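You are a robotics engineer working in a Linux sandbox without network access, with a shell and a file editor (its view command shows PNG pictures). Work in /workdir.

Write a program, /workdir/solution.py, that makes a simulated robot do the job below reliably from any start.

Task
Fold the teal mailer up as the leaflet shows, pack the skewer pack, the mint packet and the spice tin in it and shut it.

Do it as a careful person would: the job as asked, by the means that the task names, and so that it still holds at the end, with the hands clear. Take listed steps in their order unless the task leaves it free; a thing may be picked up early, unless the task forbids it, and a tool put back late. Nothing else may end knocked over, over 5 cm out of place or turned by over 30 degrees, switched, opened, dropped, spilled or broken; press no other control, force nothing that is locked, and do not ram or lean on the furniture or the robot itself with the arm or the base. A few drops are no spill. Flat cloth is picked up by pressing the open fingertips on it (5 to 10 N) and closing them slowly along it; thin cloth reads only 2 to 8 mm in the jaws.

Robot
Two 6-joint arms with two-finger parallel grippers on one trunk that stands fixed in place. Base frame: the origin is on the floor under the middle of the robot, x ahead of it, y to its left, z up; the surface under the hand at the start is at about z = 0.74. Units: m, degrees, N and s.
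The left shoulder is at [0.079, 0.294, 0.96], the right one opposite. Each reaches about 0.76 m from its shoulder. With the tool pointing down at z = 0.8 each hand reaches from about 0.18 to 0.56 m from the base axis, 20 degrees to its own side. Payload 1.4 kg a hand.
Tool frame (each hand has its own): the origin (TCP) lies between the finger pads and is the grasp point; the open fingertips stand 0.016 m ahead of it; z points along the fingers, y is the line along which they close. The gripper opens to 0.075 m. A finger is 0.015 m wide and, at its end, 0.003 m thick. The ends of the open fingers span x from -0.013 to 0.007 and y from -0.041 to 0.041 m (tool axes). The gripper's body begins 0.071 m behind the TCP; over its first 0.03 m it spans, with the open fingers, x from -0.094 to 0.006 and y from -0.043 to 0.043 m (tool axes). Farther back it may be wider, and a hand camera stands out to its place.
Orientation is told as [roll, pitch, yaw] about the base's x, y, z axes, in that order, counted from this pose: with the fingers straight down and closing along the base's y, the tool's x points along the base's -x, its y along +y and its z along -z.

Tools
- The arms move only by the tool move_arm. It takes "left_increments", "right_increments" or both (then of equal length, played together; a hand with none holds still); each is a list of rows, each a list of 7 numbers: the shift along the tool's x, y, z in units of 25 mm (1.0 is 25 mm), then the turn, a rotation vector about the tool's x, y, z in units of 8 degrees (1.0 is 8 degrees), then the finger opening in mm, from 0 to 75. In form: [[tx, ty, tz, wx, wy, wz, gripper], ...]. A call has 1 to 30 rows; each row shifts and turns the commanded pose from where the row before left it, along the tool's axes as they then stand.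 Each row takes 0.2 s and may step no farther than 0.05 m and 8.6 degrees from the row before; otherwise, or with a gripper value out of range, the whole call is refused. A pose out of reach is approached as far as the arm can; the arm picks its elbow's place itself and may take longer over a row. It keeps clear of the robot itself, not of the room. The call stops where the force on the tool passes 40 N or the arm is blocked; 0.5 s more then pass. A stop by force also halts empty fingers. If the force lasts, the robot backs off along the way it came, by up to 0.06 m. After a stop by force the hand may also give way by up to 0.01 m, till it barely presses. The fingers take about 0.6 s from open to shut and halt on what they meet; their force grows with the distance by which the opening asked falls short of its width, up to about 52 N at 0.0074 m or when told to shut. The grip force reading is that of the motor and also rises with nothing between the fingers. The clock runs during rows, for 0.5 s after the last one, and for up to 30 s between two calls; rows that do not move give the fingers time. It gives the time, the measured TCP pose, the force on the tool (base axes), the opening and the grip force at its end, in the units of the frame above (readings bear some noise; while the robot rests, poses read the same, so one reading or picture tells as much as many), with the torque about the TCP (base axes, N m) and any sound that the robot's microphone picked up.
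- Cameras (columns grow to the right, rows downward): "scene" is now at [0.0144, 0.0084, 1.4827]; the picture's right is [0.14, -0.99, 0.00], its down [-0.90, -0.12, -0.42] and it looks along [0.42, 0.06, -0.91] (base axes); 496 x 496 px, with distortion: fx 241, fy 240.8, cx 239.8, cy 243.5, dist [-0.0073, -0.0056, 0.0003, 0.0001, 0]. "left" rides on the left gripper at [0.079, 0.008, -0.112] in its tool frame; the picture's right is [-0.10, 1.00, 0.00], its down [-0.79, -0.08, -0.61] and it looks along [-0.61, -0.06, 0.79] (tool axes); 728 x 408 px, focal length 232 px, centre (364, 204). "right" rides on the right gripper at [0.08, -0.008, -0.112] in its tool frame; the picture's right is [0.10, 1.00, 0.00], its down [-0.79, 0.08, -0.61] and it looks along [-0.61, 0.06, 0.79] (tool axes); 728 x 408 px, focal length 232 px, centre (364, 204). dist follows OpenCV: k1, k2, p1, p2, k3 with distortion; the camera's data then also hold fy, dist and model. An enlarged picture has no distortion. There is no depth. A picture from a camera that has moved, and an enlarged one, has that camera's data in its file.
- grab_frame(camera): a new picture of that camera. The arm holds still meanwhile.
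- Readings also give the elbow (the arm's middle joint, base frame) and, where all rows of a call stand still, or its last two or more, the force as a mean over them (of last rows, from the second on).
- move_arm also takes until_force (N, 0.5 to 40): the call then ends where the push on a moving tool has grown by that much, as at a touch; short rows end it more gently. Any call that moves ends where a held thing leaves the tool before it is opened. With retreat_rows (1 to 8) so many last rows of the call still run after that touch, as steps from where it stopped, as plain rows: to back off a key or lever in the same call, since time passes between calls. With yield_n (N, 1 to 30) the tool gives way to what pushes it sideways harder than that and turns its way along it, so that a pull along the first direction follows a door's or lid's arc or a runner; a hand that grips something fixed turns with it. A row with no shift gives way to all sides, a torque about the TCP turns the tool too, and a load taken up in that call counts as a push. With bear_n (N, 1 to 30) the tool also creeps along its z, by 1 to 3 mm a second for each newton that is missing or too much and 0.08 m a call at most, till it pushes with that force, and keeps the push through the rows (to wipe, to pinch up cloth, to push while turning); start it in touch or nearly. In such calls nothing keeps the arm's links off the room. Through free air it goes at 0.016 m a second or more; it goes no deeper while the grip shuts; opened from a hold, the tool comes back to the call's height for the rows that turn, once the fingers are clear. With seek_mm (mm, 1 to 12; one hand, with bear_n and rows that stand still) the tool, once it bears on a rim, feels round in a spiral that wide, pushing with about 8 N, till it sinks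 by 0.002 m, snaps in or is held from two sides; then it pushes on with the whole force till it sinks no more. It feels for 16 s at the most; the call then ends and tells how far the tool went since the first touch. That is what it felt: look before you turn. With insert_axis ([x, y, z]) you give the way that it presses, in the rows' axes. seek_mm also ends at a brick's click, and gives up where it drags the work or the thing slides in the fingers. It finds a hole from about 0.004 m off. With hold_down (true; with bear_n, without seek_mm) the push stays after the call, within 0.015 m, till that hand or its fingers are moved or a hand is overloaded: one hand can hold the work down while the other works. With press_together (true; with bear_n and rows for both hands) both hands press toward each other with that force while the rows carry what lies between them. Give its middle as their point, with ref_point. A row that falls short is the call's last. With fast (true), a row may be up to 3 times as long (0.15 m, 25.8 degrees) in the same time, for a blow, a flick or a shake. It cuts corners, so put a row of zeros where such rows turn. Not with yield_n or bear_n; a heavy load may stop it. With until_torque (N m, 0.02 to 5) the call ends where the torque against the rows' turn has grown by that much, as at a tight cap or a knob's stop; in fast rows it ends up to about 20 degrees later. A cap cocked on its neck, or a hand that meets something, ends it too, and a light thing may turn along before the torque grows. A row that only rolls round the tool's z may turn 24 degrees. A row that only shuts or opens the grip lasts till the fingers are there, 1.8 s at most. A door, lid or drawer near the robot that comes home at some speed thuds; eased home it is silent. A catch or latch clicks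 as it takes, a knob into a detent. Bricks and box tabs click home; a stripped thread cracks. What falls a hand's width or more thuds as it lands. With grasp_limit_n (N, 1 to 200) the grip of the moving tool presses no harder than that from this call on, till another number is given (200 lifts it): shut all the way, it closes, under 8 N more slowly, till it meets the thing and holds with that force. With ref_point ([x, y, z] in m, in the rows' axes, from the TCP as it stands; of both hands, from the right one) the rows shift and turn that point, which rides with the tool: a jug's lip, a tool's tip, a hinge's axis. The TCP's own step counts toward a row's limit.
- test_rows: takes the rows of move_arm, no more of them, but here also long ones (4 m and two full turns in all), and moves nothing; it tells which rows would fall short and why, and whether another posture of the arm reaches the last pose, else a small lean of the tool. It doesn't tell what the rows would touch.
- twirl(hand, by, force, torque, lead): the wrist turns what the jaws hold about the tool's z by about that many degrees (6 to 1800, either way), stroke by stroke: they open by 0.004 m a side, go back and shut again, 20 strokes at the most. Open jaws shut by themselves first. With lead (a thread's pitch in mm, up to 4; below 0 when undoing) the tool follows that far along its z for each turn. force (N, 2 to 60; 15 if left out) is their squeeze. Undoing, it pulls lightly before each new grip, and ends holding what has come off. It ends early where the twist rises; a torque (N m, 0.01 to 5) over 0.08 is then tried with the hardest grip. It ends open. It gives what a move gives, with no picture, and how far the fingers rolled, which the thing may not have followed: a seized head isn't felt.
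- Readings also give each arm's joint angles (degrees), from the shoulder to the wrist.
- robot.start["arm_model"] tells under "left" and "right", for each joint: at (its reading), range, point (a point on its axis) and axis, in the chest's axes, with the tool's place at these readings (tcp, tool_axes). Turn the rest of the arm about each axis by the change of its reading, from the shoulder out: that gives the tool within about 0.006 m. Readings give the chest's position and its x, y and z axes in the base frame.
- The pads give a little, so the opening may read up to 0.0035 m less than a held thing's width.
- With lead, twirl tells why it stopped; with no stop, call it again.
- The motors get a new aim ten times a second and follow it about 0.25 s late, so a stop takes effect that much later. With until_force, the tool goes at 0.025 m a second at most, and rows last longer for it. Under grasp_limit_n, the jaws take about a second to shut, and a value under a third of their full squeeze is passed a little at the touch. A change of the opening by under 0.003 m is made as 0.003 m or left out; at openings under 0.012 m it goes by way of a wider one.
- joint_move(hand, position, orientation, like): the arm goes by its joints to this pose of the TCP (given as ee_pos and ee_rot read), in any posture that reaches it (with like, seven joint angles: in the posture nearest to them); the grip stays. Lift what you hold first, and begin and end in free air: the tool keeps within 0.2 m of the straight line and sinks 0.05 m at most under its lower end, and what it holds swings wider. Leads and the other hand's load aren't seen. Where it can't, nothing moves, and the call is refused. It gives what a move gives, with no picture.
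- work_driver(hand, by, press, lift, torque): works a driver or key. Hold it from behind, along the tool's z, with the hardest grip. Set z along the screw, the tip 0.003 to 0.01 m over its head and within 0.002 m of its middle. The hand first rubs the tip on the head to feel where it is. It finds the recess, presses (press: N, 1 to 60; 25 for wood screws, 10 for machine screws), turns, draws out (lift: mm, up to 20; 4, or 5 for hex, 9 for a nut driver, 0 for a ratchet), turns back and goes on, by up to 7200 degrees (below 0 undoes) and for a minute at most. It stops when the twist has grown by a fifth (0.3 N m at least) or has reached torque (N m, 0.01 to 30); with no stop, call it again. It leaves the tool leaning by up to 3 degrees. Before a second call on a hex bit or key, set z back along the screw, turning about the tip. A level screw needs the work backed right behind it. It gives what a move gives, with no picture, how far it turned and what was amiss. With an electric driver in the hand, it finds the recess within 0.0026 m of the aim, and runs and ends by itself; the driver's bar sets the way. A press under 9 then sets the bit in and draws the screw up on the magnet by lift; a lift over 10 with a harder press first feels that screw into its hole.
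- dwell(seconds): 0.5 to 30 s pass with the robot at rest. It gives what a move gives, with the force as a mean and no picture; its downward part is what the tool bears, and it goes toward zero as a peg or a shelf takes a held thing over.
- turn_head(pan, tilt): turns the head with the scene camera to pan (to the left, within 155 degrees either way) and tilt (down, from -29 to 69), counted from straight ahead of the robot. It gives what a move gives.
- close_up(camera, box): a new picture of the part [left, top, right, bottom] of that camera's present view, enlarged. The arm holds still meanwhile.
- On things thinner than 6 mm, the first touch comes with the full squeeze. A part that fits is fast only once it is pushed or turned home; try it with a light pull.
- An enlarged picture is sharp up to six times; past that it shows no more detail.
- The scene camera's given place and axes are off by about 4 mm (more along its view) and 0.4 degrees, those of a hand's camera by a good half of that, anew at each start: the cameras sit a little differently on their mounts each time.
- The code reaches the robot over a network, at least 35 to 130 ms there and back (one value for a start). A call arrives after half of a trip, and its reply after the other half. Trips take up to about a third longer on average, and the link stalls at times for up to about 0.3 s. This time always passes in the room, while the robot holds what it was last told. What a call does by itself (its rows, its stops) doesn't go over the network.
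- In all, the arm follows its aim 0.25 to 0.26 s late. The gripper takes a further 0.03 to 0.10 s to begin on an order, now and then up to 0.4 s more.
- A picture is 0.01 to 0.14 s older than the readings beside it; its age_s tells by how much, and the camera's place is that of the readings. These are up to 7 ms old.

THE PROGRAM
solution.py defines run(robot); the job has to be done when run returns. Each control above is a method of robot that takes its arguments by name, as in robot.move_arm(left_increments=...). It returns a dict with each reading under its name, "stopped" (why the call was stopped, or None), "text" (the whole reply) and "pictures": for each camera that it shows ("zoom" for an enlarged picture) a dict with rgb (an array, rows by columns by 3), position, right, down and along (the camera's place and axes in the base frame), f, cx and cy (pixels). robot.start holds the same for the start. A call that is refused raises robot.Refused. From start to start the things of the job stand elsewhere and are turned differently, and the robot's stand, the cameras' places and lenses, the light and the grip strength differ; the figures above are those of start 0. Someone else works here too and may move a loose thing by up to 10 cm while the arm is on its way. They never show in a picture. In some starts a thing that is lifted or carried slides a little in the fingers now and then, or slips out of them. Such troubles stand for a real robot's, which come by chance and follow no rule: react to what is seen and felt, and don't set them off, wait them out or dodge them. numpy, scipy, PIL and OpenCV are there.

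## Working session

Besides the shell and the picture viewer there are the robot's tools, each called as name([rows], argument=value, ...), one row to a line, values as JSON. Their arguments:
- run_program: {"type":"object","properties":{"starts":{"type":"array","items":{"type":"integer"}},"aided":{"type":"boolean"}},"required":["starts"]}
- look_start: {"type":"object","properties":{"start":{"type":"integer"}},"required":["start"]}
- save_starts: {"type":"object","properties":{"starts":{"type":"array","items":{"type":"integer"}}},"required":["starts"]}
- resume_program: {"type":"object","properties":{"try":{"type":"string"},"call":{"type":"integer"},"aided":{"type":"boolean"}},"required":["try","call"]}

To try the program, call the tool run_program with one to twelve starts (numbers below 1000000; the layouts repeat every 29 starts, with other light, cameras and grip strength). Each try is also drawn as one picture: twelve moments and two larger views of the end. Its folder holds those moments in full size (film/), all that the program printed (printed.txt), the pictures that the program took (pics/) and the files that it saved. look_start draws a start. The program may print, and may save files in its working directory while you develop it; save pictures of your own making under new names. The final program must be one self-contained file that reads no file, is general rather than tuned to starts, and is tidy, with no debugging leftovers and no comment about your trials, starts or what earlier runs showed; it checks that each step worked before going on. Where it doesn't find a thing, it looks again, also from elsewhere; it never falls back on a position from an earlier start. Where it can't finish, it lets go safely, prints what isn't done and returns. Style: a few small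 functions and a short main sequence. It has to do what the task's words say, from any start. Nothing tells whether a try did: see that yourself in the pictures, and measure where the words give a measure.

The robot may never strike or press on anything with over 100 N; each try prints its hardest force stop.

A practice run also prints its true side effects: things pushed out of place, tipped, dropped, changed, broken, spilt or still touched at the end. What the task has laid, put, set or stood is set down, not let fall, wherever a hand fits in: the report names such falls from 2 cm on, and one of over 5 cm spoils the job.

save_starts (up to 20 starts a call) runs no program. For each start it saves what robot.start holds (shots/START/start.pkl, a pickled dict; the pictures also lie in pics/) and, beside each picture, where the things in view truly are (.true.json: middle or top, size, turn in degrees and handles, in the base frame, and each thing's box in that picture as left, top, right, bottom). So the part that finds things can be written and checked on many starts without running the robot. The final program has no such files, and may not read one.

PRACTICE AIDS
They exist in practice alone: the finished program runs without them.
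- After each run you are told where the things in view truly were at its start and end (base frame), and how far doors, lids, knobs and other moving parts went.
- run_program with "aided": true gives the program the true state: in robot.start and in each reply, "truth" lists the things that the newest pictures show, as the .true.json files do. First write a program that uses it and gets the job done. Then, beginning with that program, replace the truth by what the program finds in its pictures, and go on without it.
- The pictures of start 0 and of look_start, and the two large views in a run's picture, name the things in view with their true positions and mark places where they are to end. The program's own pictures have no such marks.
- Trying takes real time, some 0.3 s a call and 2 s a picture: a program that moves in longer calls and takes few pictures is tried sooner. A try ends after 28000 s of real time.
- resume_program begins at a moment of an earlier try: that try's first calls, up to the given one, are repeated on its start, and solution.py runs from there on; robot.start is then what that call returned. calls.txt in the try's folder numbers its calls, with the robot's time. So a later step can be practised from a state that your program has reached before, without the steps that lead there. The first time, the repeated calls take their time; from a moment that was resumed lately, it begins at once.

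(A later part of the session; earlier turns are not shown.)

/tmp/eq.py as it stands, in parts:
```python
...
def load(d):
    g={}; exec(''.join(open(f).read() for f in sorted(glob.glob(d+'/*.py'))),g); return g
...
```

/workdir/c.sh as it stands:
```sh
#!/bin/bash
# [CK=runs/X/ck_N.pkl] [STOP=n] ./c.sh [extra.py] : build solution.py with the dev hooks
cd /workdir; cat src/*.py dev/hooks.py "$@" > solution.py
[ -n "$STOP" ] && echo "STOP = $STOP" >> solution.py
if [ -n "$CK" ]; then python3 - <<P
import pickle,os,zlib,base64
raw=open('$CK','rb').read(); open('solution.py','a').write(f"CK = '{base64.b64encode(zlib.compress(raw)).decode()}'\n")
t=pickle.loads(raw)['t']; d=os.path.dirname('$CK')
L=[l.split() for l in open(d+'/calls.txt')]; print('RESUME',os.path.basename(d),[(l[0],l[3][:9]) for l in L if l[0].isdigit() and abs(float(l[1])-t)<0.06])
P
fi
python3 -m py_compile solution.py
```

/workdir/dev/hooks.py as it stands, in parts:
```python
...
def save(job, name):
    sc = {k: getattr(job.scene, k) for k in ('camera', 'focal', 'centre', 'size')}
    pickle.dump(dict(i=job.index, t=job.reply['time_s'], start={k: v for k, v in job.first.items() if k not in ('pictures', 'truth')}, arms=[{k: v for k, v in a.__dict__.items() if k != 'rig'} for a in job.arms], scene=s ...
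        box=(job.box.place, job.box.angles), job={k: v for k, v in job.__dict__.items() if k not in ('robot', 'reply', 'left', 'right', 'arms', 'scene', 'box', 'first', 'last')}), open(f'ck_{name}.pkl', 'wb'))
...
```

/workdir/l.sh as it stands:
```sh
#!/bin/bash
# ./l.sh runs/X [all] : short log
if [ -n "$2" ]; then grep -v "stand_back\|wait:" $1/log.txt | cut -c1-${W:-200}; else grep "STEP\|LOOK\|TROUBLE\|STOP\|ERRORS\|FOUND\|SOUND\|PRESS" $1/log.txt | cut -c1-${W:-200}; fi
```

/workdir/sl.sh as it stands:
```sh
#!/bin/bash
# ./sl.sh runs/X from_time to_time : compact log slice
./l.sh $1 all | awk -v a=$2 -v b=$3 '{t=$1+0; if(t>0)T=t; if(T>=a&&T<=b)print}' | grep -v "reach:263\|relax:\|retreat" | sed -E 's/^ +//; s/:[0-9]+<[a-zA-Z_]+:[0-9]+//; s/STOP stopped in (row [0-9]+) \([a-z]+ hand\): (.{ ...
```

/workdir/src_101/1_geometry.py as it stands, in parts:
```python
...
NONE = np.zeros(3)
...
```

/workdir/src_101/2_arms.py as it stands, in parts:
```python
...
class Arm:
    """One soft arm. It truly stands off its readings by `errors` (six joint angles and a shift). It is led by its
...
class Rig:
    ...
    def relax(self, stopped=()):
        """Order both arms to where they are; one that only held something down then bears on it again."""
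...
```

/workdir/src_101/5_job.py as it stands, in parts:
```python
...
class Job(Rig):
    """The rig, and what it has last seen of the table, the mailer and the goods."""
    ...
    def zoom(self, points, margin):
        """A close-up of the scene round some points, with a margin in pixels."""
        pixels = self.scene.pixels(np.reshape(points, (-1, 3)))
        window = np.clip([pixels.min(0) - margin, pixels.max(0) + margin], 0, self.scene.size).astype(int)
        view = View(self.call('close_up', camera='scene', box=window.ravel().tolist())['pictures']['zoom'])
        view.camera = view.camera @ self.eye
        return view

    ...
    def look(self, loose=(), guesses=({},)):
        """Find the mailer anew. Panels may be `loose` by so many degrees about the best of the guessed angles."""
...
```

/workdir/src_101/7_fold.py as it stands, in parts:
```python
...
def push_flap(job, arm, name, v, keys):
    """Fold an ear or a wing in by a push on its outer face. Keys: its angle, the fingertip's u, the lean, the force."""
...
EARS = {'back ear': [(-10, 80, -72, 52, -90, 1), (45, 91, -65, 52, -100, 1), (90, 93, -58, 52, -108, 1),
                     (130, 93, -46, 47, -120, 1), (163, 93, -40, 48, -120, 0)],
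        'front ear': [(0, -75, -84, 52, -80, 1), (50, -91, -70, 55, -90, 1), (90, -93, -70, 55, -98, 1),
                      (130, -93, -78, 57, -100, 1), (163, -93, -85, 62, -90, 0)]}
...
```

View /tmp/m.png

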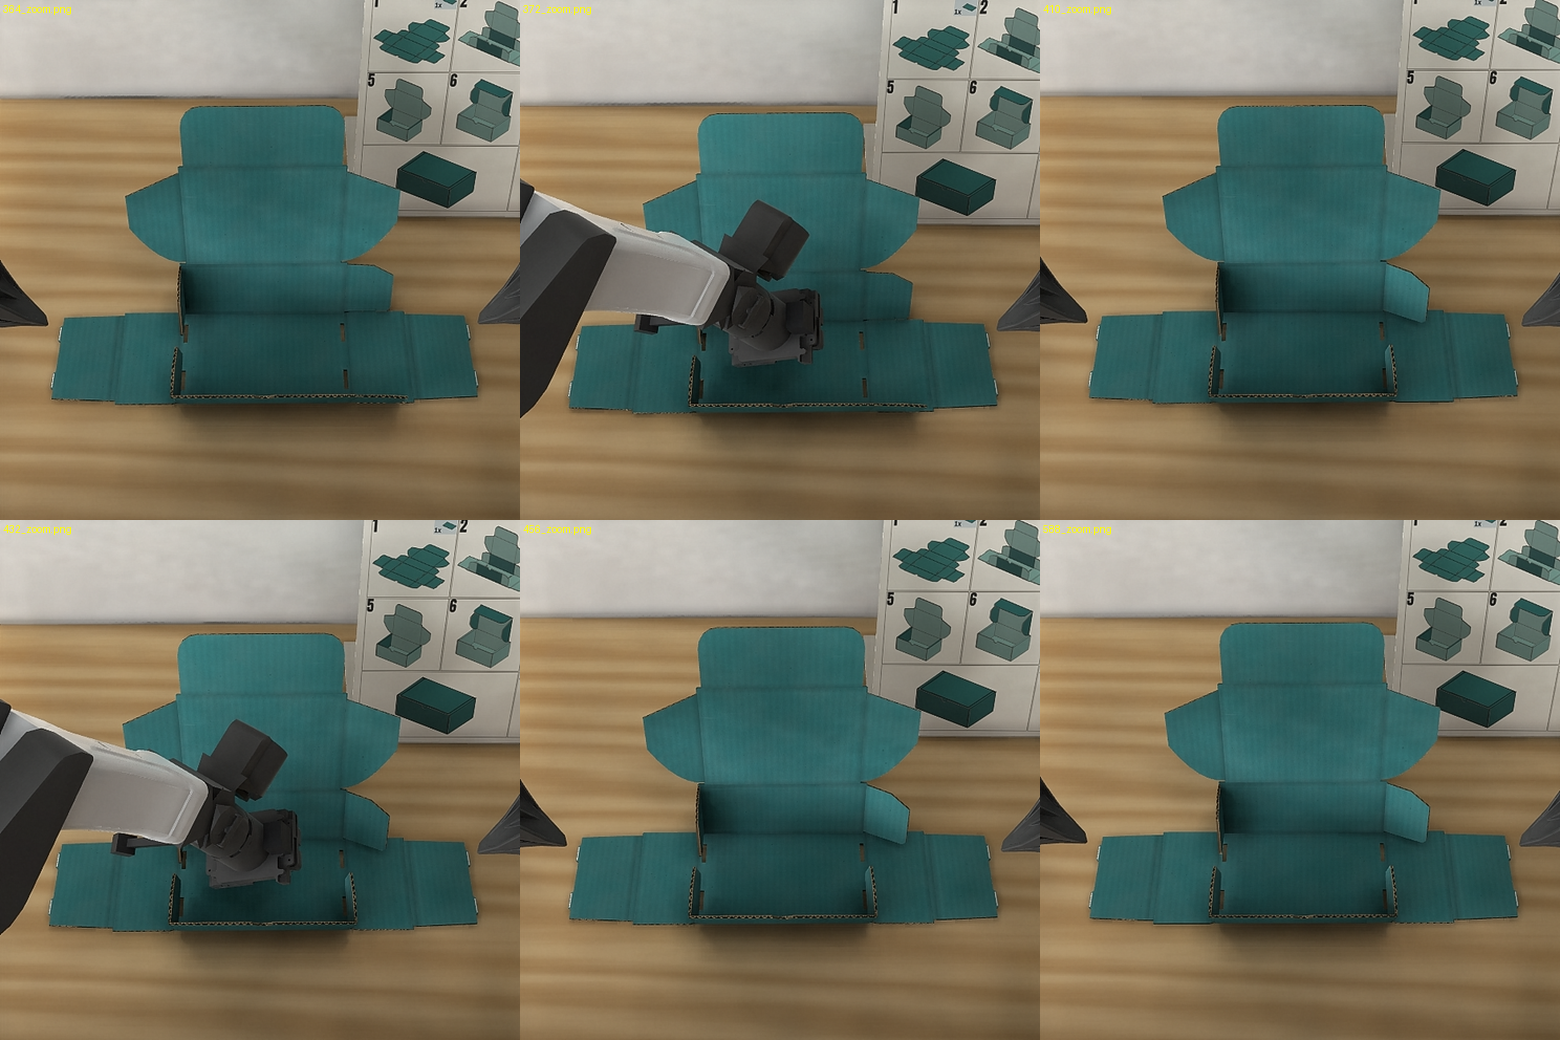

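```bash
cd /workdir && cat > dev/ends.py <<'E'
"""python3 dev/ends.py 'runs/101*' : last top view and last side view of each try -> /tmp/m.png"""
import sys,glob
from PIL import Image,ImageDraw
R=sorted(glob.glob(sys.argv[1])); W=300
im=Image.new('RGB',(5*W,((len(R)+4)//5)*(W+200)))
for i,r in enumerate(R):
    x,y=(i%5)*W,(i//5)*(W+200)
    z=Image.open(sorted(glob.glob(r+'/pics/*zoom.png'))[-1]); w,h=z.size; im.paste(z.crop((w*.0,h*.0,w,h)).resize((W,W)),(x,y))
    s=Image.open(sorted(glob.glob(r+'/pics/*right.png'))[-1]); im.paste(s.crop((184,20,544,260)).resize((W,200)),(x,y+W))
    ImageDraw.Draw(im).text((x+3,y+3),r[5:],fill='yellow')
im.save('/tmp/m.png')
E
python3 dev/ends.py 'runs/101*'
```

```text
(no output)
```

View /tmp/m.png

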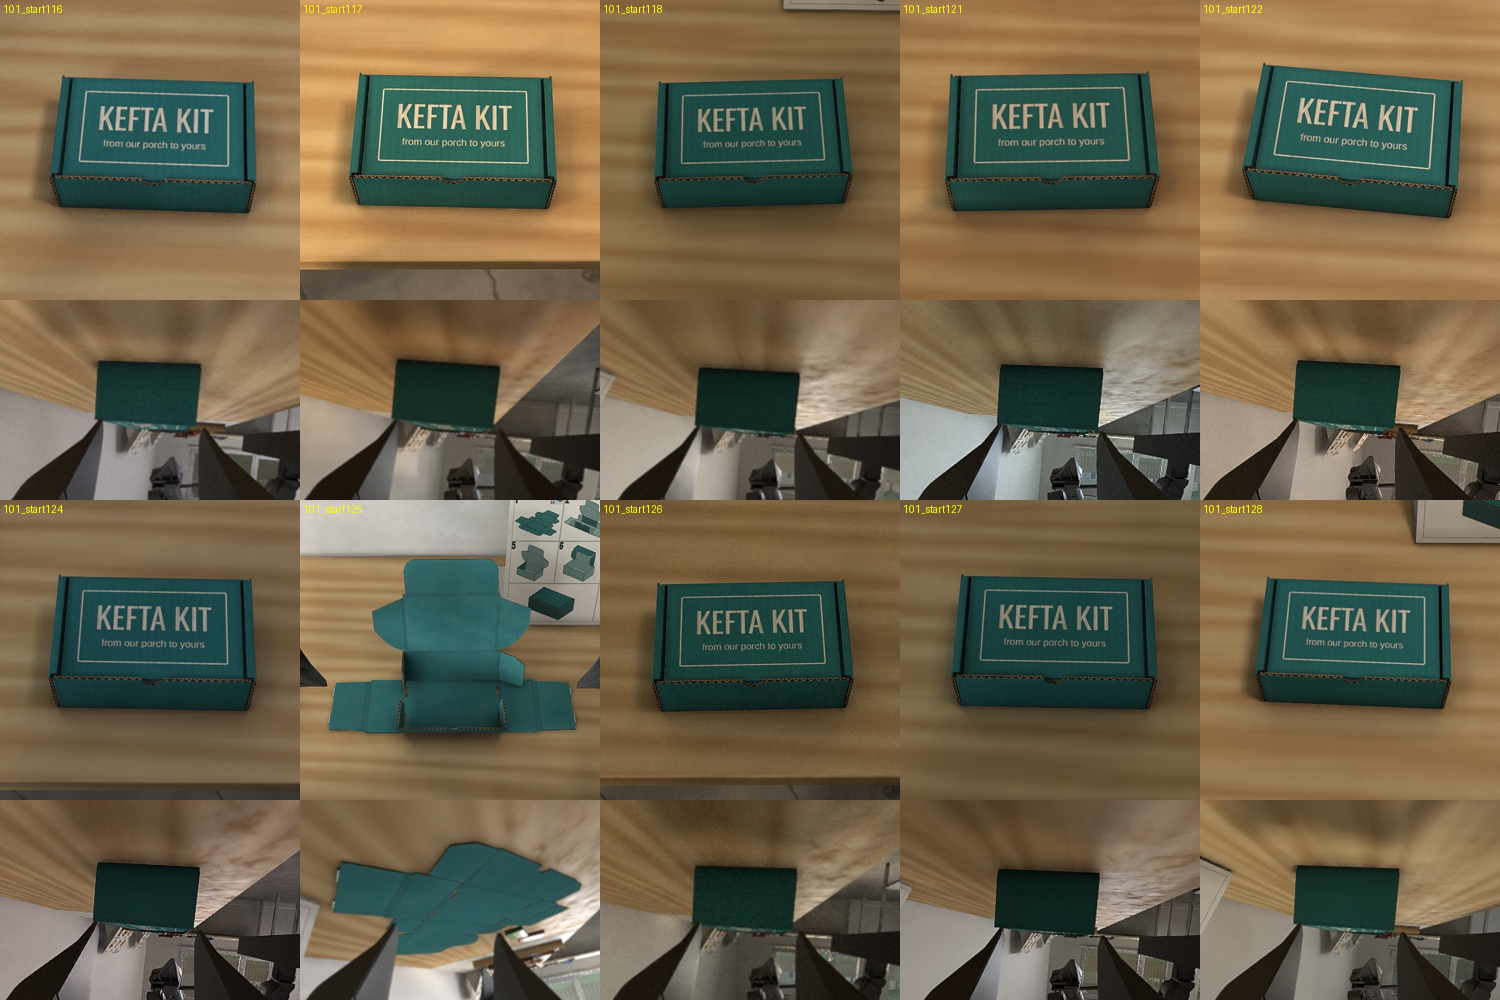

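```bash
cd /workdir; cp solution.py solution_101.txt; STOP=8 ./c.sh
```

```text
(no output)
```

run_program(starts=[125], aided=true)

```text
start 125: the program ran to its end; ended at 990 s after 684 calls; force stops 0; side effects: none; picture: runs/102_start125/film.png
truly, at the start (base frame, m): teal mailer middle [0.476, 0.097, 0.741], turned -56.0 degrees; skewer pack middle [0.321, -0.259, 0.748], turned -145.0 degrees; teal mailer inside top [0.479, 0.099, 0.743], turned -56.0 degrees; mint packet middle [0.425, 0.354, 0.748], turned 98.0 degrees; spice tin middle [0.381, 0.456, 0.748], turned 173.0 degrees; teal mailer left inner wall middle [0.354, 0.275, 0.741], turned to 0.0 degrees (shut 90.0, open 0.0); teal mailer left wall top middle [0.376, 0.244, 0.741], turned to 0.0 degrees (shut 90.0, open 0.0); teal mailer left outer wall middle [0.398, 0.212, 0.741], turned to 0.0 degrees (shut 90.0, open 0.0); teal mailer left back ear middle [0.483, 0.256, 0.741], turned to 0.0 degrees (shut 90.0, open 0.0); teal mailer left front ear middle [0.325, 0.148, 0.741], turned to -0.0 degrees (shut 90.0, open 0.0); teal mailer front wall middle [0.396, 0.042, 0.741], turned to 0.0 degrees (shut 90.0, open 0.0); teal mailer left lid wing middle [0.569, 0.303, 0.741], turned to 0.0 degrees (shut 90.0, open 0.0); teal mailer right front ear middle [0.468, -0.063, 0.741], turned to 0.0 degrees (shut 90.0, open 0.0); teal mailer back wall middle [0.556, 0.151, 0.741], turned to 0.0 degrees (shut 90.0, open 0.0); teal mailer lid middle [0.635, 0.205, 0.741], turned to 0.0 degrees (shut 90.0, open 0.0); teal mailer right outer wall middle [0.554, -0.018, 0.741], turned to 0.0 degrees (shut 90.0, open 0.0)
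truly, at the end (base frame, m): teal mailer middle [0.433, 0.009, 0.741], turned -89.0 degrees; skewer pack middle [0.342, -0.409, 0.748], turned -146.0 degrees; teal mailer inside top [0.437, 0.009, 0.743], turned -89.0 degrees; mint packet middle [0.492, 0.458, 0.748], turned 101.0 degrees; spice tin middle [0.381, 0.463, 0.748], turned -179.0 degrees
truly, parts that move: teal mailer left inner wall turns from 90 (shut) to 0 (open) degrees: 0 at the start, 0 to 0.2 on the way, 0.1 at the end; teal mailer left wall top turns from 90 (shut) to 0 (open) degrees: 0 at the start, -0.1 to 0.3 on the way, 0.2 at the end; teal mailer left outer wall turns from 90 (shut) to 0 (open) degrees: 0 at the start, -0.1 to 2.3 on the way, 0 at the end; teal mailer left back ear turns from 90 (shut) to 0 (open) degrees: 0 at the start, 0 to 32.5 on the way, 21.5 at the end; teal mailer left front ear turns from 90 (shut) to 0 (open) degrees: -0 at the start, -11 to 157.1 on the way, 93 at the end; teal mailer front wall turns from 90 (shut) to 0 (open) degrees: 0 at the start, -0.3 to 141.6 on the way, 70.2 at the end; teal mailer left lid wing turns from 90 (shut) to 0 (open) degrees: 0 at the start, -1.6 to 28.5 on the way, 4.8 at the end; teal mailer right front ear turns from 90 (shut) to 0 (open) degrees: 0 at the start, -11 to 0 on the way, -0.7 at the end
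the back wall does not stand
the back wall does not stand
the fingers missed the wing
an ear has not stayed in
an ear has not stayed in
an ear has not stayed in
an ear has not stayed in
an ear has not stayed in
Not done: fold the left ears, fold the right ears, square the walls up, lock the left wall, lock the right wall, pack the skewer pack, pack the mint packet, pack the spice tin, fold the tuck flap, fold the left wing, fold the right wing, shut the lid
```

```bash
cd /workdir; W=190 ./l.sh runs/102_start125 | sed -E 's/:[0-9]+<[a-z_]+:[0-9]+//' | head -70; grep -a -h ERRORS runs/100*/log.txt runs/098*/log.txt | cut -c1-170
```

```text
0 STEP 0 find the blank
6 LOOK find_blank [473.9  87.5  34. ] d-2,-10,0  | 
6 STEP 1 calibrate the arms
6 LOOK calibrate_arms:936 [473.8  86.6  34. ] d-2,-10,0  | 
63 LOOK calibrate_arms:944 [473.8  86.6  34. ] d-2,-10,0  | 
ERRORS [ 0.1 -0.7  0.8 -3.4 -0.5  1.9] [-12.7  -7.   -1.4] [ 0.3 -0.5 -0.3  2.8  1.2  1. ] [ 6.4 -8.  -8.4] edge 200.0
63 STEP 2 make room
69 LOOK bring [473.8  86.6  34. ] d-2,-10,0  | 
69 FOUND skewer pack [ 318.6 -267.3   35.5]
69 FOUND mint packet [423.9 344.2  97.5]
69 FOUND spice tin [379.8 444.6 172.1]
99 FOUND skewer pack [ 338.4 -420.    34.4]
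124 FOUND mint packet [491.  447.1 100.6]
124 FOUND spice tin [380.3 452.2   1.1]
124 LOOK bring [473.7  86.6  34. ] d-2,-10,0  | 
158 LOOK bring [419.4  38.2   5.5] d-2,-9,-1  | 
158 LOOK bring [419.3  38.1   5.5] d-2,-9,-1  | 
186 LOOK bring [414.   37.1   2.8] d-2,-9,0  | 
186 LOOK bring [414.   37.1   2.7] d-2,-9,0  | 
186 STEP 3 fold the front wall
200 LOOK look_again [414.   37.1   2.7] d-2,-9,0  | 
258 LOOK raise_front_edge [418.9  35.9   3.5] d-3,-8,0 base=15 back=15 | 
296 LOOK check_front_wall:1253 [422.   24.3   3.1] d-2,-9,0 base=13 front=84 back=16 | 
296 STEP 4 fold the back wall
313 LOOK look_again [421.4  24.1   3.2] d-2,-9,0 front=84 back=16 | 
357 LOOK check_back_wall:1299 [383.1  14.5  10.8] d-2,-9,0 front=82 back=62(50) lid=18(31) lBE=-7(1) lW=3(12) rBE=-7(0) | 
TROUBLE the back wall does not stand check_back_wall:1299
390 LOOK bring [383.3  14.8  10.9] d-2,-8,0 front=82 back=55(50) lid=27(31) lBE=-7(1) lW=8(12) rBE=-5(0) | 
390 LOOK bring [383.2  14.9  10.9] d-2,-8,0 front=82 back=51 lid=31 lBE=-6(1) lW=11 rBE=-3(0) | 
422 LOOK bring [414.4  40.5   2.1] d-2,-9,0 front=83 back=47 lid=31 lBE=-4(1) lW=12 | 
422 LOOK bring [414.4  40.6   2.1] d-2,-8,0 front=83 back=47 lid=32 lBE=-3(1) lW=12 | 
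439 LOOK look_again [414.5  41.    2.1] d-2,-8,0 front=83 back=45 lid=33 lBE=-3(1) lW=12 | 
476 LOOK check_back_wall:1299 [378.5  17.3  12.5] d-1,-9,0 front=81 back=-7(42) lid=-7(59) lBE=5(1) lW=-0(5) rBE=4(0) | 
TROUBLE the back wall does not stand check_back_wall:1299
509 LOOK bring [378.6  17.4  12.5] d-1,-9,0 front=82 back=-7(42) lid=-8(60) lBE=4(1) lW=-2(5) rBE=5(0) | 
509 LOOK bring [378.7  17.5  12.5] d-1,-9,0 front=82 back=-6(42) lid=-9(60) lBE=4(1) lW=-2(5) rBE=5(0) | 
546 LOOK bring [415.1  39.    2.3] d-2,-9,0 front=82 back=-4(45) lid=-13(62) lBE=4(1) lW=-1(5) rBE=5(0) | 
546 LOOK bring [415.3  38.9   2.3] d-2,-9,0 front=82 back=-1(45) lid=-16(62) lBE=4(1) lW=2(5) rBE=5(0) | 
562 LOOK look_again [415.4  39.9   2.3] d-2,-8,0 front=83 back=-1(45) lid=-17(62) lBE=4(1) lW=3 rBE=5(0) | 
TROUBLE the fingers missed the wing pinch
604 LOOK check_back_wall:1299 [413.9  39.4   2.2] d-1,-10,0 front=82 back=88(45) lid=4(62) lBE=-10(1) lW=6 rBE=-10(0) | 
604 STEP 5 centre the mailer
608 LOOK bring [413.8  39.3   2.2] d-1,-10,0 front=82 back=88(45) lid=5(62) lBE=-9(1) lW=5 rBE=-10(0) | 
608 LOOK bring [413.8  39.3   2.2] d-1,-10,0 front=82 back=87(45) lid=6(62) lBE=-9(1) lW=5 rBE=-10(0) | 
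639 LOOK bring [430.5  -0.1   0.4] d-2,-9,0 front=81 back=87(46) lid=8(62) lBE=-9(1) lW=4 rBE=-10(0) | 
639 LOOK bring [430.3  -0.2   0.4] d-2,-9,0 front=81 back=86(46) lid=9(62) lBE=-8(1) lW=3 rBE=-10(0) | 
639 STEP 6 fold the left ears
655 LOOK look_again [430.2  -0.1   0.3] d-2,-9,0 front=81 back=86(46) lid=10(62) lBE=-8(1) lW=2 rBE=-10(0) | 
718 LOOK check_ears:1350 [430.6   0.1   0.4] d-1,-9,-1 front=70 back=88(45) lid=11(62) lFE=93 lBE=-9(20) lW=2(5) rBE=-10(0) | 
TROUBLE an ear has not stayed in check_ears:1351
750 LOOK look_again [430.2   0.2   0.4] d-2,-9,-1 front=70 back=88(45) lid=12(62) lFE=93 lBE=-10(20) lW=2(5) rBE=-10(0) | 
782 LOOK check_ears:1350 [430.6   0.2   0.4] d-1,-9,-1 front=70 back=88(47) lid=14(62) lFE=93 lBE=-9(20) lW=2(5) rBE=-9(0) | 
TROUBLE an ear has not stayed in check_ears:1351
815 LOOK look_again [430.5   0.2   0.4] d-2,-9,-1 front=70 back=87(45) lid=14(63) lFE=93 lBE=-10(20) lW=2(5) rBE=-9(0) | 
847 LOOK check_ears:1350 [430.8   0.2   0.4] d-1,-9,-1 front=70 back=83(47) lid=15(63) lFE=93 lBE=34(20) lW=3 rBE=-9(0) | 
TROUBLE an ear has not stayed in check_ears:1351
877 LOOK look_again [430.7   0.3   0.4] d-1,-9,-1 front=70 back=85(45) lid=17(63) lFE=93 lBE=34(20) lW=3 rBE=-9(0) | 
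910 LOOK check_ears:1350 [430.8   0.3   0.4] d-1,-9,-1 front=70 back=85(47) lid=18(63) lFE=93 lBE=35(21) lW=2 rBE=-9(0) | 
TROUBLE an ear has not stayed in check_ears:1351
939 LOOK look_again [430.7   0.3   0.4] d-1,-9,-1 front=70 back=84(45) lid=18(63) lFE=93 lBE=35(21) lW=2(5) rBE=-9(0) | 
973 LOOK check_ears:1350 [431.    0.4   0.4] d-2,-9,-1 front=70 back=85(47) lid=19(63) lFE=93 lBE=35(22) lW=2(5) rBE=-9(0) | 
TROUBLE an ear has not stayed in check_ears:1351
ERRORS [ 0.4 -0.   0.9 -1.7  1.5  2.4] [-6.1 -8.5  3.2] [ 0.2 -0.4  0.8 -0.8  1.6 -1.1] [-6.5 -1.1 -0.4] edge 236.0
ERRORS [-0.1 -0.1 -0.3  1.7 -0.3  0.6] [-2.9  0.8 -3.7] [ 0.1  0.6 -0.4  3.4  0.4  0.5] [ 5.1 -1.4  1.3] edge 280.0
ERRORS [ 0.9 -0.7  0.1 -1.2  2.5 -2.2] [-0.3 -0.8 -3.7] [-0.5 -0.6  0.6  1.3 -0.  -4.1] [ 9.6  9.1 -1.8] edge 204.0
ERRORS [-0.7 -0.8  0.5  2.5 -1.  -5. ] [ 4.3 -2.3 -4.4] [ 0.6 -0.8  0.8  0.4  2.1  0.5] [-0.7  6.2 -2.8] edge 192.0
ERRORS [-0.  -0.9  0.6  2.9  1.1  4.4] [13.4 -1.7 -4.9] [ 0.1 -1.2  0.7  2.2  1.5  3.4] [ 9.2  2.6 -6.4] edge 196.0
ERRORS [ 0.2 -0.1  0.2  0.3  0.6  1.9] [-7.8 -4.3 -0.9] [-1.  -0.7  1.2 -0.3 -2.3  2.1] [-8.1 -8.7 -0.2] edge 328.0
ERRORS [ 0.1 -0.8  0.6  2.2  1.7 -2.9] [ 7.4 -5.1 -4.3] [ 0.3 -1.   0.6  4.2  1.8 -0.1] [13.   5.2 -7.4] edge 196.0
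ERRORS [ 0.3 -0.7  0.5 -1.3  1.5  1.7] [-6.9 -3.9 -2. ] [-0.3 -0.8  0.8  0.8  0.4  0.6] [ 2.5  1.9 -1.4] edge 196.0
ERRORS [-0.4  0.3 -0.4 -0.8 -2.1 -1.2] [2.3 1.2 0.2] [ 0.3 -0.   0.1 -1.4  1.8  0.1] [0.3 1.4 0.2] edge 292.0
ERRORS [0.  0.  0.2 1.9 0.5 1. ] [ 8.9  0.1 -2.6] [ 0.3 -0.6  0.7  0.6  0.1  0.2] [ 5.6 -0.8  0.1] edge 200.0
ERRORS [ 0.6 -0.9  0.4  2.   3.   1.3] [  2.3 -16.6  -6.5] [ 0.4 -1.1  0.9  2.3  2.5 -4.6] [ 6.1 -3.3 -4.6] edge 192.0
ERRORS [ 0.4 -0.1  0.9 -1.7  1.5  2.3] [-5.9 -8.4  3. ] [ 0.3 -0.3  0.7 -0.9  1.7 -1. ] [-6.9 -1.5 -0.4] edge 236.0
ERRORS [ 0.5 -0.9  0.6 -1.2  1.5  2.1] [-9.8 -4.3 -2.9] [-0.4 -0.8  0.8  0.8  0.5  0.3] [-2.7  1.7 -1.2] edge 192.0
ERRORS [-0.4 -0.6  0.2 -1.6 -0.7 -3. ] [-11.7  -2.5  -2.8] [ 0.1 -0.6  0.1 -2.9  1.4  3.3] [-19.1   2.1  -2.6] edge 236.0
ERRORS [ 0.4 -0.7  0.9 -1.4  1.7 -1.6] [-2.9 -1.8 -1. ] [ 0.3  0.   0.2 -0.3  1.2 -0.5] [-0.2  5.4  0.5] edge 288.0
ERRORS [-0.6 -0.5  0.6 -3.4 -0.5  2.1] [-18.6   0.9  -0.3] [ 1.  -0.4 -0.1  2.5  1.2  1.2] [ 8.6 -0.3 -6.6] edge 196.0
```

```bash
cd /workdir && W=150 ./sl.sh runs/102_start125 296 360; echo; t0=$(grep -a "STEP 4 " runs/100_start43/log.txt | cut -d' ' -f1); W=150 ./sl.sh runs/100_start43 $((t0+17)) $((t0+64))
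```

```text
296 lift R p-36,-90,165 e10,4,8 w40 F-1,1,-2 |
296 LOOK check_front_wall:1253 [422.   24.3   3.1] d-2,-9,0 base=13 front=84 back=16 | 
296 STEP 4 fold the back wall
302 stand_by L p-42,215,141 e-2,0,1 w0 F7,2,0 R p-40,-213,139 e0,2,-1 w0 F7,-1,0 |
304 fold_back_wall:1261 L p169,229,157 e-1,-1,-3 w40 F-10,-4,0 |
307 pin R p10,-17,155 e2,1,5 w0 F-9,-7,-3 |
309 reach R p10,-20,19 e2,-2,0 w0 F2,1,2 |
310 reach R p12,-16,20 e4,2,1 w0 F6,5,-1 |
311 reach R p9,-18,19 e1,0,0 w0 F6,5,-2 |
313 press R p5,-22,1 e-3,-4,-4 w0 F1,2,19 | lO=0 base=0
313 LOOK look_again [421.4  24.1   3.2] d-2,-9,0 front=84 back=16 | 
316 reach L p164,160,51 e-8,-2,-5 w40 F2,1,4 |
316 reach L p168,162,52 e-4,0,-3 w40 F-10,-2,5 |
317 reach L p173,162,56 e1,0,0 w40 F-10,-2,2 |
319 fold_back_wall:1281 L p176,157,38 e3,2,2 w40 F-10,1,5 |
321 fold_back_wall:1282 L p188,114,38 e4,2,3 w40 F-10,0,4 |
322 fold_back_wall:1285 L p183,115,54 e2,-1,-3 w14 F9,0,-7 | back=23 lW=12
324 pinch L p181,115,56 e1,-2,-1 w2 F6,-1,1 | back=20 lW=28 x=422
327 follow L p96,116,123 e1,-1,-5 w2 F11,-2,-8 | back=70 lid=-2 lW=22
329 follow L p63,119,124 e0,0,-9 w2 F9,0,1 | back=84 lid=0 lW=15
330 ease R p8,-19,5 e0,-1,0 w0 F-2,-2,5 |
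332 lift R p18,-12,108 e10,6,3 w0 F0,-1,-3 | back=77 lid=7 lW=11 x=414 y=29 yaw=8
334 fold_back_wall:1289 R p97,-223,107 e7,-3,-3 w0 F-8,3,0 |
336 follow L p11,118,111 e-22,-1,-18 w7 F1,0,1 q-2,27,134,-28,20,-41 sent-1,28,136,-27,22,-42 | back=75 x=375 y=20 yaw=13
337 follow L p-9,115,108 e-15,-4,-12 w2 F0,0,12 | back=83 lid=23 lO=2 lW=6 x=366 yaw=6 base=2
339 follow L p-27,114,104 e-10,-6,-2 w2 F-1,0,12 | back=92 lid=27 lW=8 x=355 y=25 yaw=0 base=0
340 follow L p-41,115,96 e-5,-5,8 w2 F-1,1,13 | front=83 back=98 lid=36 lW=6 x=352 yaw=-2
341 follow L p-36,116,84 e16,-4,21 w2 F-3,-3,14 q-3,46,150,-73,9,-96 sent-4,49,151,-65,18,-94 | back=89 lid=66 lW=3 y=27
343 insist L p-39,115,83 e14,-5,20 w2 F1,-3,16 q-3,46,151,-72,9,-97 sent-4,49,153,-60,19,-92 |
344 insist L p-40,116,83 e12,-4,20 w2 F2,-6,14 |
345 insist L p-44,117,83 e8,-3,19 w2 F2,-5,14 | back=93 lid=62 x=350
347 insist L p-46,116,82 e6,-4,19 w2 F1,-2,18 |
348 insist L p-47,117,83 e6,-3,19 w2 F0,-3,17 | back=95 lid=60 lW=5 yaw=-4
349 insist L p-52,118,82 e1,-2,19 w2 F-1,-1,20 | back=100 lid=54 x=348 y=29
353 follow L p39,123,115 e-2,4,-16 w2 F-6,2,2 | back=53 lid=31 lW=14 x=380 y=26 yaw=8 base=6
354 ease L p43,123,118 e2,4,-13 w2 F-3,1,2 | x=388
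356 let_go L p43,123,118 e3,4,-13 w40 F1,0,0 | back=50 lO=0 lW=12 x=385 y=23 yaw=11 base=0
357 let_go L p30,175,146 e6,-1,6 w40 F1,-2,-4 |
357 LOOK check_back_wall:1299 [383.1  14.5  10.8] d-2,-9,0 front=82 back=62(50) lid=18(31) lBE=-7(1) lW=3(12) rBE=-7(0) | 
TROUBLE the back wall does not stand check_back_wall:1299

449 reach R p7,-19,18 e-1,-1,-1 w0 F-2,0,-2 |
451 press R p5,-16,5 e-3,2,0 w0 F-2,1,20 | base=0
451 LOOK look_again [431.1  -6.5  -1.3] d-10,-4,0 front=85 back=14 | 
454 reach L p172,161,51 e-1,-1,-2 w40 F0,1,4 |
454 reach L p176,162,55 e3,0,3 w40 F-8,-2,4 |
455 reach L p174,162,54 e0,0,1 w40 F-12,-3,4 |
457 fold_back_wall:1231 L p174,158,32 e-1,3,-1 w40 F-10,1,4 |
459 fold_back_wall:1232 L p184,115,32 e-1,3,0 w40 F-12,1,4 |
461 fold_back_wall:1235 L p179,118,46 e-3,1,-7 w15 F6,-3,-6 | back=19 lW=12
462 pinch L p177,117,49 e-4,0,-5 w2 F7,-2,0 | back=15 lid=2 lW=29
466 follow L p93,118,118 e-1,0,-10 w2 F10,-3,-8 | back=70 lid=-1 lW=23
468 follow L p59,121,118 e-4,2,-14 w2 F9,-2,2 | back=87 lW=16
469 ease R p8,-16,8 e0,2,3 w0 F-3,-2,8 |
470 lift R p12,-16,110 e4,2,5 w0 F0,0,-3 | front=83 back=74 lid=8 lW=8 x=427 y=-10 yaw=7
473 fold_back_wall:1239 R p86,-222,103 e-4,-2,-7 w0 F-9,3,0 |
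474 follow L p16,119,117 e-17,0,-12 w2 F6,1,5 | lW=5 x=418
476 follow L p-11,118,111 e-16,-1,-8 w2 F-1,1,14 | back=99 lO=2 lW=8 x=403 y=-5 yaw=0 base=2
477 follow L p-33,116,100 e-17,-3,-6 w2 F-2,2,12 | back=117 lid=3 lO=0 lW=10 x=397 y=-2 yaw=-6 base=0
478 follow L p-46,117,83 e-10,-3,-5 w2 F-1,0,10 | back=135 lid=-4 lW=5 x=408 y=-6
480 follow L p-47,117,69 e5,-3,6 w2 F-5,0,14 | back=139 lid=9 lBE=-5 lW=3 rBE=-5 x=416 y=-8
481 insist L p-48,118,68 e4,-2,4 w2 F-5,-3,10 | back=141 lBE=-8 rBE=-8
483 insist L p-49,117,67 e3,-3,4 w2 F-4,0,12 | lid=7 lBE=-11 rBE=-11
484 insist L p-49,118,66 e3,-2,3 w2 F-3,-3,10 | lid=5 lBE=-13 rBE=-13
485 insist L p-49,118,66 e3,-2,2 w2 F0,-4,9 | back=143
487 insist L p-50,118,65 e2,-2,2 w2 F1,-5,7 | lBE=-15 rBE=-15
488 insist L p-50,119,65 e3,-1,2 w2 F1,-5,6 | lid=3
491 follow L p37,121,118 e-4,2,-13 w2 F-6,0,3 | lBE=-4 lO=2 lW=15 rBE=-4 x=431 y=-4 yaw=0 base=2
492 ease L p38,121,118 e-3,2,-12 w2 F-3,2,1 | lid=1
494 let_go L p38,122,118 e-3,3,-12 w40 F0,0,0 | lO=0 lW=12 base=0
495 let_go L p25,178,141 e1,2,0 w40 F0,-3,-5 |
495 LOOK check_back_wall:1248 [421.6  -8.1   0.6] d-9,-4,1 front=83 back=83(144) lBE=-6 lW=11 rBE=-6(-4) | 
495 STEP 5 centre the mailer
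```

```bash
cd /workdir; sed -n 318,324p runs/101_start125/calls.txt | cut -c1-100; python3 - <<'E'
import pickle
ck=pickle.load(open('runs/102_start125/ck_6.pkl','rb')); ck['i']=7
place,ang=ck['box']; ang={**ang,'front':70,'back':80,'lid':0,('wing',1):12,('front ear',1):92,('back ear',1):92,('back ear',-1):-6}
ck['box']=([434,0,0],ang); pickle.dump(ck,open('runs/102_start125/ck_x.pkl','wb'))
E
cat > /tmp/x.py <<'E'
_r0=Job.__init__
def _r1(job,robot):
    _r0(job,robot)
    for a in job.arms: a.push=NONE
    job.relax(); job.look({'front':10,'back':10})
Job.__init__=_r1
TRIES=1
_f=Arm.follow
Arm.follow=lambda a,k,aim,steps,burst=30,gain=0:_f(a,k,aim,steps,min(burst,3) if not gain else burst,gain)
E
CK=runs/102_start125/ck_x.pkl STOP=8 ./c.sh /tmp/x.py; cat dev/geo2.py | head -40
```

```text
318 468.3 s move_arm
319 469.6 s move_arm
320 470.6 s move_arm
321 474.2 s move_arm
322 474.2 s close_up
323 476.7 s move_arm
324 480.5 s move_arm
RESUME 102_start125 [('451', 'move_arm'), ('452', 'close_up')]
"""offline surface points of arm and hand"""
from scipy.spatial import cKDTree
def _boxpts(lo, hi, n=12):
    g = [np.linspace(a, b, max(2, int(abs(b - a) / n) + 2)) for a, b in zip(lo, hi)]
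    P = np.stack(np.meshgrid(*g, indexing='ij'), -1).reshape(-1, 3)
    return P[((P == lo) | (P == hi)).any(1)]
def _cyl(a, b, r, n=12):
    a, b = np.array(a, float), np.array(b, float); d = (b - a) / np.linalg.norm(b - a); e = np.cross(d, [.3, .5, .8]); e /= np.linalg.norm(e); f = np.cross(d, e)
    t = np.linspace(0, 1, int(np.linalg.norm(b - a) / n) + 2); w = np.linspace(0, 2 * np.pi, max(5, int(6.3 * r / n)), endpoint=False)
    ring = np.outer(np.cos(w), e) + np.outer(np.sin(w), f)
    return np.vstack([a + (b - a) * k + r * ring for k in t] + [a + r / 2 * ring, b + r / 2 * ring])
_Z = np.arange(16, -56, -3.); _X = np.interp(-_Z, [-16, 0, 20, 32, 44], [-6, -22, -43, -58, -94]); _Y = np.interp(-_Z, [-16, 0, 20, 42, 55], [3, 7, 14, 25, 27])
FINGER = np.array([(x, y, z) for z, x0, y0 in zip(_Z, _X, _Y) for x in np.linspace(x0, 6, max(3, int((6 - x0) / 7))) for y in (0, y0)])
BODY = np.vstack([_boxpts([-94, -45, -85], [6, 45, -56]), _cyl([-44, 0, -85], [-44, 0, -196], 29), _boxpts([-92, -15, -105], [-72, 15, -85])])
def hand_pts(w, sign=1):
    cam = np.vstack([_cyl([-15, 0, -125], [80, 8 * sign, -125], 6), _boxpts([78, 8 * sign - 13, -133], [104, 8 * sign + 13, -106])])
    return {'finger': np.vstack([FINGER + [0, w / 2, 0], FINGER * [1, -1, 1] - [0, w / 2, 0]]) , 'body': BODY, 'cam': cam}
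LINKS = {1: _cyl([80, 0, 960], [80, 0, 1224], 42, 20), 2: np.vstack([_cyl([80, 0, 1224], [20, 0, 1280], 38, 20), _cyl([20, 0, 1280], [20, 0, 1469], 32, 15), _cyl([20, -35, 1469], [20, 35, 1469], 32)]),
         3: np.vstack([_cyl([20, 0, 1469], [-45, 0, 1500], 25), _cyl([-19, 0, 1543], [-80, 0, 1543], 30)])}
def arm_pts(ch, q, w):
    out = {}; sign = ch.side; T = ch.forward(q)[0]
    if not hasattr(ch, 'inv0'): ch.inv0 = np.linalg.inv(ch.forward(np.zeros(6))[0])
    for k, P in hand_pts(w, sign).items(): out[k] = P @ T[:3, :3].T + T[:3, 3]
    for j, P in LINKS.items():
        D = ch.forward(np.r_[q[:j + 1], np.zeros(5 - j)])[0] @ ch.inv0
        out[f'l{j}'] = (P + [0, 300 * sign, 0]) @ D[:3, :3].T + D[:3, 3]
    return out
def gap(A, B):
    ka = np.concatenate([[k] * len(v) for k, v in A.items()]); kb = np.concatenate([[k] * len(v) for k, v in B.items()])
    d, i = cKDTree(np.vstack(list(A.values()))).query(np.vstack(list(B.values())), distance_upper_bound=150); j = d.argmin()
    return (d[j], ka[i[j]], kb[j]) if np.isfinite(d[j]) else (150, '', '')
def forearm(A, B): return min(gap({'l2': A['l2']}, B)[0], gap({'l2': B['l2']}, A)[0])
```

resume_program(try="101_start125", call=321, aided=true)

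```text
start 125: the program ran to its end; ended at 560 s after 69 calls; force stops 0; side effects: none; picture: runs/103_start125/film.png
truly, at the start (base frame, m): teal mailer middle [0.476, 0.097, 0.741], turned -56.0 degrees; skewer pack middle [0.321, -0.259, 0.748], turned -145.0 degrees; teal mailer inside top [0.479, 0.099, 0.743], turned -56.0 degrees; mint packet middle [0.425, 0.354, 0.748], turned 98.0 degrees; spice tin middle [0.381, 0.456, 0.748], turned 173.0 degrees; teal mailer left inner wall middle [0.354, 0.275, 0.741], turned to 0.0 degrees (shut 90.0, open 0.0); teal mailer left wall top middle [0.376, 0.244, 0.741], turned to 0.0 degrees (shut 90.0, open 0.0); teal mailer left outer wall middle [0.398, 0.212, 0.741], turned to 0.0 degrees (shut 90.0, open 0.0); teal mailer left back ear middle [0.483, 0.256, 0.741], turned to 0.0 degrees (shut 90.0, open 0.0); teal mailer left front ear middle [0.325, 0.148, 0.741], turned to -0.0 degrees (shut 90.0, open 0.0); teal mailer front wall middle [0.396, 0.042, 0.741], turned to 0.0 degrees (shut 90.0, open 0.0); teal mailer left lid wing middle [0.569, 0.303, 0.741], turned to 0.0 degrees (shut 90.0, open 0.0); teal mailer right front ear middle [0.468, -0.063, 0.741], turned to 0.0 degrees (shut 90.0, open 0.0); teal mailer back wall middle [0.556, 0.151, 0.741], turned to 0.0 degrees (shut 90.0, open 0.0); teal mailer lid middle [0.635, 0.205, 0.741], turned to 0.0 degrees (shut 90.0, open 0.0); teal mailer right outer wall middle [0.554, -0.018, 0.741], turned to 0.0 degrees (shut 90.0, open 0.0)
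truly, at the end (base frame, m): teal mailer middle [0.437, 0.01, 0.741], turned -90.0 degrees; skewer pack middle [0.338, -0.407, 0.748], turned -145.0 degrees; teal mailer inside top [0.441, 0.01, 0.743], turned -90.0 degrees; mint packet middle [0.493, 0.458, 0.748], turned 99.0 degrees; spice tin middle [0.381, 0.461, 0.748], turned 179.0 degrees; teal mailer left inner wall middle [0.435, 0.226, 0.742], turned to 0.2 degrees (shut 90.0, open 0.0); teal mailer right inner wall middle [0.438, -0.207, 0.742], turned to 0.0 degrees (shut 90.0, open 0.0); teal mailer left wall top middle [0.435, 0.187, 0.742], turned to 0.5 degrees (shut 90.0, open 0.0); teal mailer left front ear middle [0.389, 0.108, 0.783], turned to 92.4 degrees (shut 90.0, open 0.0); teal mailer right wall top middle [0.438, -0.168, 0.742], turned to -0.1 degrees (shut 90.0, open 0.0); teal mailer right front ear middle [0.39, -0.089, 0.783], turned to 94.2 degrees (shut 90.0, open 0.0); teal mailer left outer wall middle [0.436, 0.149, 0.742], turned to 0.1 degrees (shut 90.0, open 0.0); teal mailer right outer wall middle [0.438, -0.129, 0.742], turned to 0.0 degrees (shut 90.0, open 0.0); teal mailer left lid wing middle [0.546, 0.128, 0.863], turned to 12.0 degrees (shut 90.0, open 0.0); teal mailer left back ear middle [0.486, 0.109, 0.784], turned to 92.0 degrees (shut 90.0, open 0.0); teal mailer right back ear middle [0.488, -0.089, 0.784], turned to 91.1 degrees (shut 90.0, open 0.0)
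truly, parts that move: teal mailer left inner wall turns from 90 (shut) to 0 (open) degrees: 0 at the start, 0 to 0.2 on the way, 0.2 at the end; teal mailer left wall top turns from 90 (shut) to 0 (open) degrees: 0 at the start, -0.1 to 0.5 on the way, 0.5 at the end; teal mailer left outer wall turns from 90 (shut) to 0 (open) degrees: 0 at the start, -0.1 to 2.2 on the way, 0.1 at the end; teal mailer left back ear turns from 90 (shut) to 0 (open) degrees: 0 at the start, -13.5 to 155.1 on the way, 92 at the end; teal mailer left front ear turns from 90 (shut) to 0 (open) degrees: -0 at the start, -10 to 156 on the way, 92.4 at the end; teal mailer front wall turns from 90 (shut) to 0 (open) degrees: 0 at the start, -0.2 to 141.1 on the way, 69.7 at the end; teal mailer left lid wing turns from 90 (shut) to 0 (open) degrees: 0 at the start, 0 to 28.2 on the way, 12 at the end; teal mailer right front ear turns from 90 (shut) to 0 (open) degrees: 0 at the start, -10 to 158.9 on the way, 94.2 at the end
Not done: square the walls up, lock the left wall, lock the right wall, pack the skewer pack, pack the mint packet, pack the spice tin, fold the tuck flap, fold the left wing, fold the right wing, shut the lid
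```

```bash
cd /workdir && W=150 ./sl.sh runs/103_start125 474 530; echo; t0=$(grep -a "STEP 7 " runs/100_start43/log.txt | cut -d' ' -f1); W=150 ./sl.sh runs/100_start43 $((t0+12)) $((t0+40)); sed -n 330,348p runs/101_start125/calls.txt | cut -c1-100
```

```text
476 LOOK _r1 [434.4   1.3   0.4] d-2,-9,-1 front=70 back=66 lFE=93 lBE=92 lW=11 rBE=-6 | 
476 STEP 7 fold the right ears
477 stand_by L p-42,215,139 e-2,0,-1 w0 F0,1,3 R p-38,-216,141 e2,-1,1 w0 F4,-1,1 |
480 over_wall L p-16,107,133 e-6,-3,-2 w0 F0,0,4 | front=70
481 pin L p-9,39,100 e-5,-2,-2 w0 F-6,4,0 | back=64
483 reach L p2,18,16 e-10,5,-3 w0 F-7,6,1 |
484 reach L p16,8,23 e4,-5,4 w0 F-6,6,3 |
484 reach L p11,14,15 e-1,1,-4 w0 F0,-1,3 |
485 reach L p16,11,20 e4,-2,1 w0 F-1,0,-6 |
486 reach L p15,9,22 e3,-4,3 w0 F7,-5,-4 |
487 reach L p10,16,18 e-2,3,-1 w0 F7,-5,-3 |
488 reach L p10,12,19 e-2,-1,0 w0 F-7,6,1 |
490 press L p7,16,3 e-5,3,-2 w0 F0,1,23 |
490 LOOK look_again [434.7   1.2   0.3] d-1,-9,-1 front=70 back=66 lFE=93 lBE=93 lW=10 rBE=-5(-1) | 
492 push_flap R p111,-187,26 e0,-3,-6 w0 F-7,0,1 |
493 reach R p101,-138,10 e-2,1,1 w0 F1,-1,4 |
494 reach R p107,-140,9 e3,-1,1 w0 F0,0,4 |
495 reach R p104,-140,5 e0,-1,-4 w0 F-2,0,3 |
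495 reach R p101,-138,6 e-3,1,-2 w0 F7,0,-4 |
496 reach R p103,-139,7 e0,0,-2 w0 F11,0,-5 |
497 follow R p83,-142,14 e-3,0,0 w0 F10,0,-5 | back=70 rBE=6
498 follow R p65,-146,20 e-5,-1,-1 w0 F9,0,-5 | back=77 rBE=18
500 follow R p51,-144,30 e-3,-1,-1 w0 F8,-2,-6 | rBE=32
501 follow R p38,-136,41 e-2,-3,2 w0 F7,-2,-5 | rBE=50
502 follow R p28,-120,44 e-2,-1,1 w0 F6,-2,-5 | rBE=71
503 follow R p24,-101,47 e-2,0,2 w0 F6,-2,-6 | rBE=92
504 follow R p30,-85,46 e1,-1,2 w0 F6,0,-6 | back=75 rBE=111
506 follow R p36,-72,39 e-2,-2,-3 w0 F-4,-3,5 | back=70 rBE=127
507 follow R p46,-65,32 e-4,-5,-5 w0 F-6,-4,5 | rBE=142
508 follow R p49,-62,31 e-5,-4,-5 w0 F-6,-4,5 | back=68 rBE=147
508 insist R p53,-58,36 e-1,0,-1 w0 F-6,-3,4 | rBE=151
509 insist R p56,-57,38 e2,1,2 w0 F-6,-3,5 | back=66 rBE=153
510 insist R p57,-57,38 e2,1,2 w0 F-7,-2,5 |
517 follow R p38,-75,48 e4,0,6 w0 F6,3,-4 | rBE=124
519 follow R p27,-100,43 e1,-2,-1 w0 F-6,0,3 | rBE=96
520 follow R p31,-129,43 e0,-1,0 w0 F-8,1,4 | rBE=91
520 follow R p35,-138,42 e0,0,0 w0 F-7,1,3 |
522 push_flap R p40,-200,65 e5,-2,3 w0 F0,0,-5 |
524 push_flap R p-94,-190,36 e2,0,4 w0 F5,-2,-5 |
525 reach R p-101,-147,6 e-6,-2,-2 w0 F1,-2,3 |
526 reach R p-92,-145,8 e4,0,1 w0 F-1,-2,-5 |
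526 reach R p-95,-143,8 e1,2,1 w0 F-5,0,4 |
527 reach R p-97,-145,6 e-1,0,-1 w0 F-5,2,4 |
528 follow R p-79,-146,12 e-1,-1,0 w0 F-7,2,3 | front=75 rFE=8
529 follow R p-61,-147,20 e2,-2,0 w0 F6,0,-7 | front=78 rFE=17
530 follow R p-48,-142,29 e-1,-2,-2 w0 F6,-1,-6 | rFE=29

623 reach L p13,13,19 e1,0,0 w0 F1,2,-4 |
626 press L p9,14,1 e-3,1,-4 w0 F0,0,18 |
626 LOOK look_again [432.6  -0.1   0.1] d-9,-5,0 front=71 back=64 lid=3 lFE=93 lBE=93 lW=11 rBE=-5 | 
627 push_flap R p111,-186,26 e1,-3,-5 w0 F-9,0,2 |
629 reach R p99,-136,11 e-4,3,3 w0 F0,-1,3 |
629 reach R p105,-138,9 e2,1,1 w0 F1,-1,4 |
630 reach R p102,-140,5 e-1,-1,-3 w0 F0,1,2 |
631 reach R p100,-140,5 e-4,-1,-3 w0 F-11,2,4 |
632 reach R p105,-140,8 e2,-1,0 w0 F-9,0,4 |
634 follow R p65,-145,12 e-5,1,-10 w0 F9,0,-6 | back=75 rBE=16
635 follow R p38,-136,32 e-2,-2,-7 w0 F9,-2,-6 | rBE=48
637 follow R p24,-101,41 e-3,0,-4 w0 F6,-2,-6 | back=77 rBE=94
639 follow R p36,-70,42 e-2,0,0 w0 F-4,-3,5 | back=71 rBE=133
640 follow R p51,-61,33 e-3,-3,-4 w0 F-6,-3,5 | back=68 rBE=155
641 insist R p55,-58,36 e1,0,0 w0 F-5,-3,4 | back=65 rBE=158
642 insist R p56,-57,37 e1,1,0 w0 F-5,-3,4 |
643 insist R p56,-57,37 e1,1,0 w0 F-2,-3,5 |
330 487.1 s close_up
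331 488.8 s move_arm
332 490.0 s move_arm
333 490.7 s move_arm
334 491.5 s move_arm
335 492.2 s move_arm
336 494.0 s move_arm
337 495.8 s move_arm
338 497.5 s move_arm
339 499.3 s move_arm
340 500.6 s move_arm
341 501.4 s move_arm
342 502.1 s move_arm
343 502.9 s move_arm
344 509.4 s dwell
345 512.0 s move_arm
346 513.3 s move_arm
347 515.2 s move_arm
348 516.4 s move_arm
```

```bash
cd /workdir && sed -i '/^_f=Arm.follow/,$d' /tmp/x.py && cat >> /tmp/x.py <<'E'
def push_ears(job, arm, enough):
    push_flap(job, arm, ('back ear', arm.side), 145, EARS['back ear'])
E
CK=runs/102_start125/ck_x.pkl STOP=8 ./c.sh /tmp/x.py; cat runs/101_start125/pics/020_*.json 2>/dev/null | head -c 900; ls runs/101_start125/pics | head -20 | tr '\n' ' '
```

```text
RESUME 102_start125 [('451', 'move_arm'), ('452', 'close_up')]
000_left.json 000_left.png 000_right.json 000_right.png 000_scene.json 000_scene.png 004_scene.json 004_scene.png 005_zoom.json 005_zoom.png 006_zoom.json 006_zoom.png 007_zoom.json 007_zoom.png 008_zoom.json 008_zoom.png 009_zoom.json 009_zoom.png 013_left.json 013_left.png 
```

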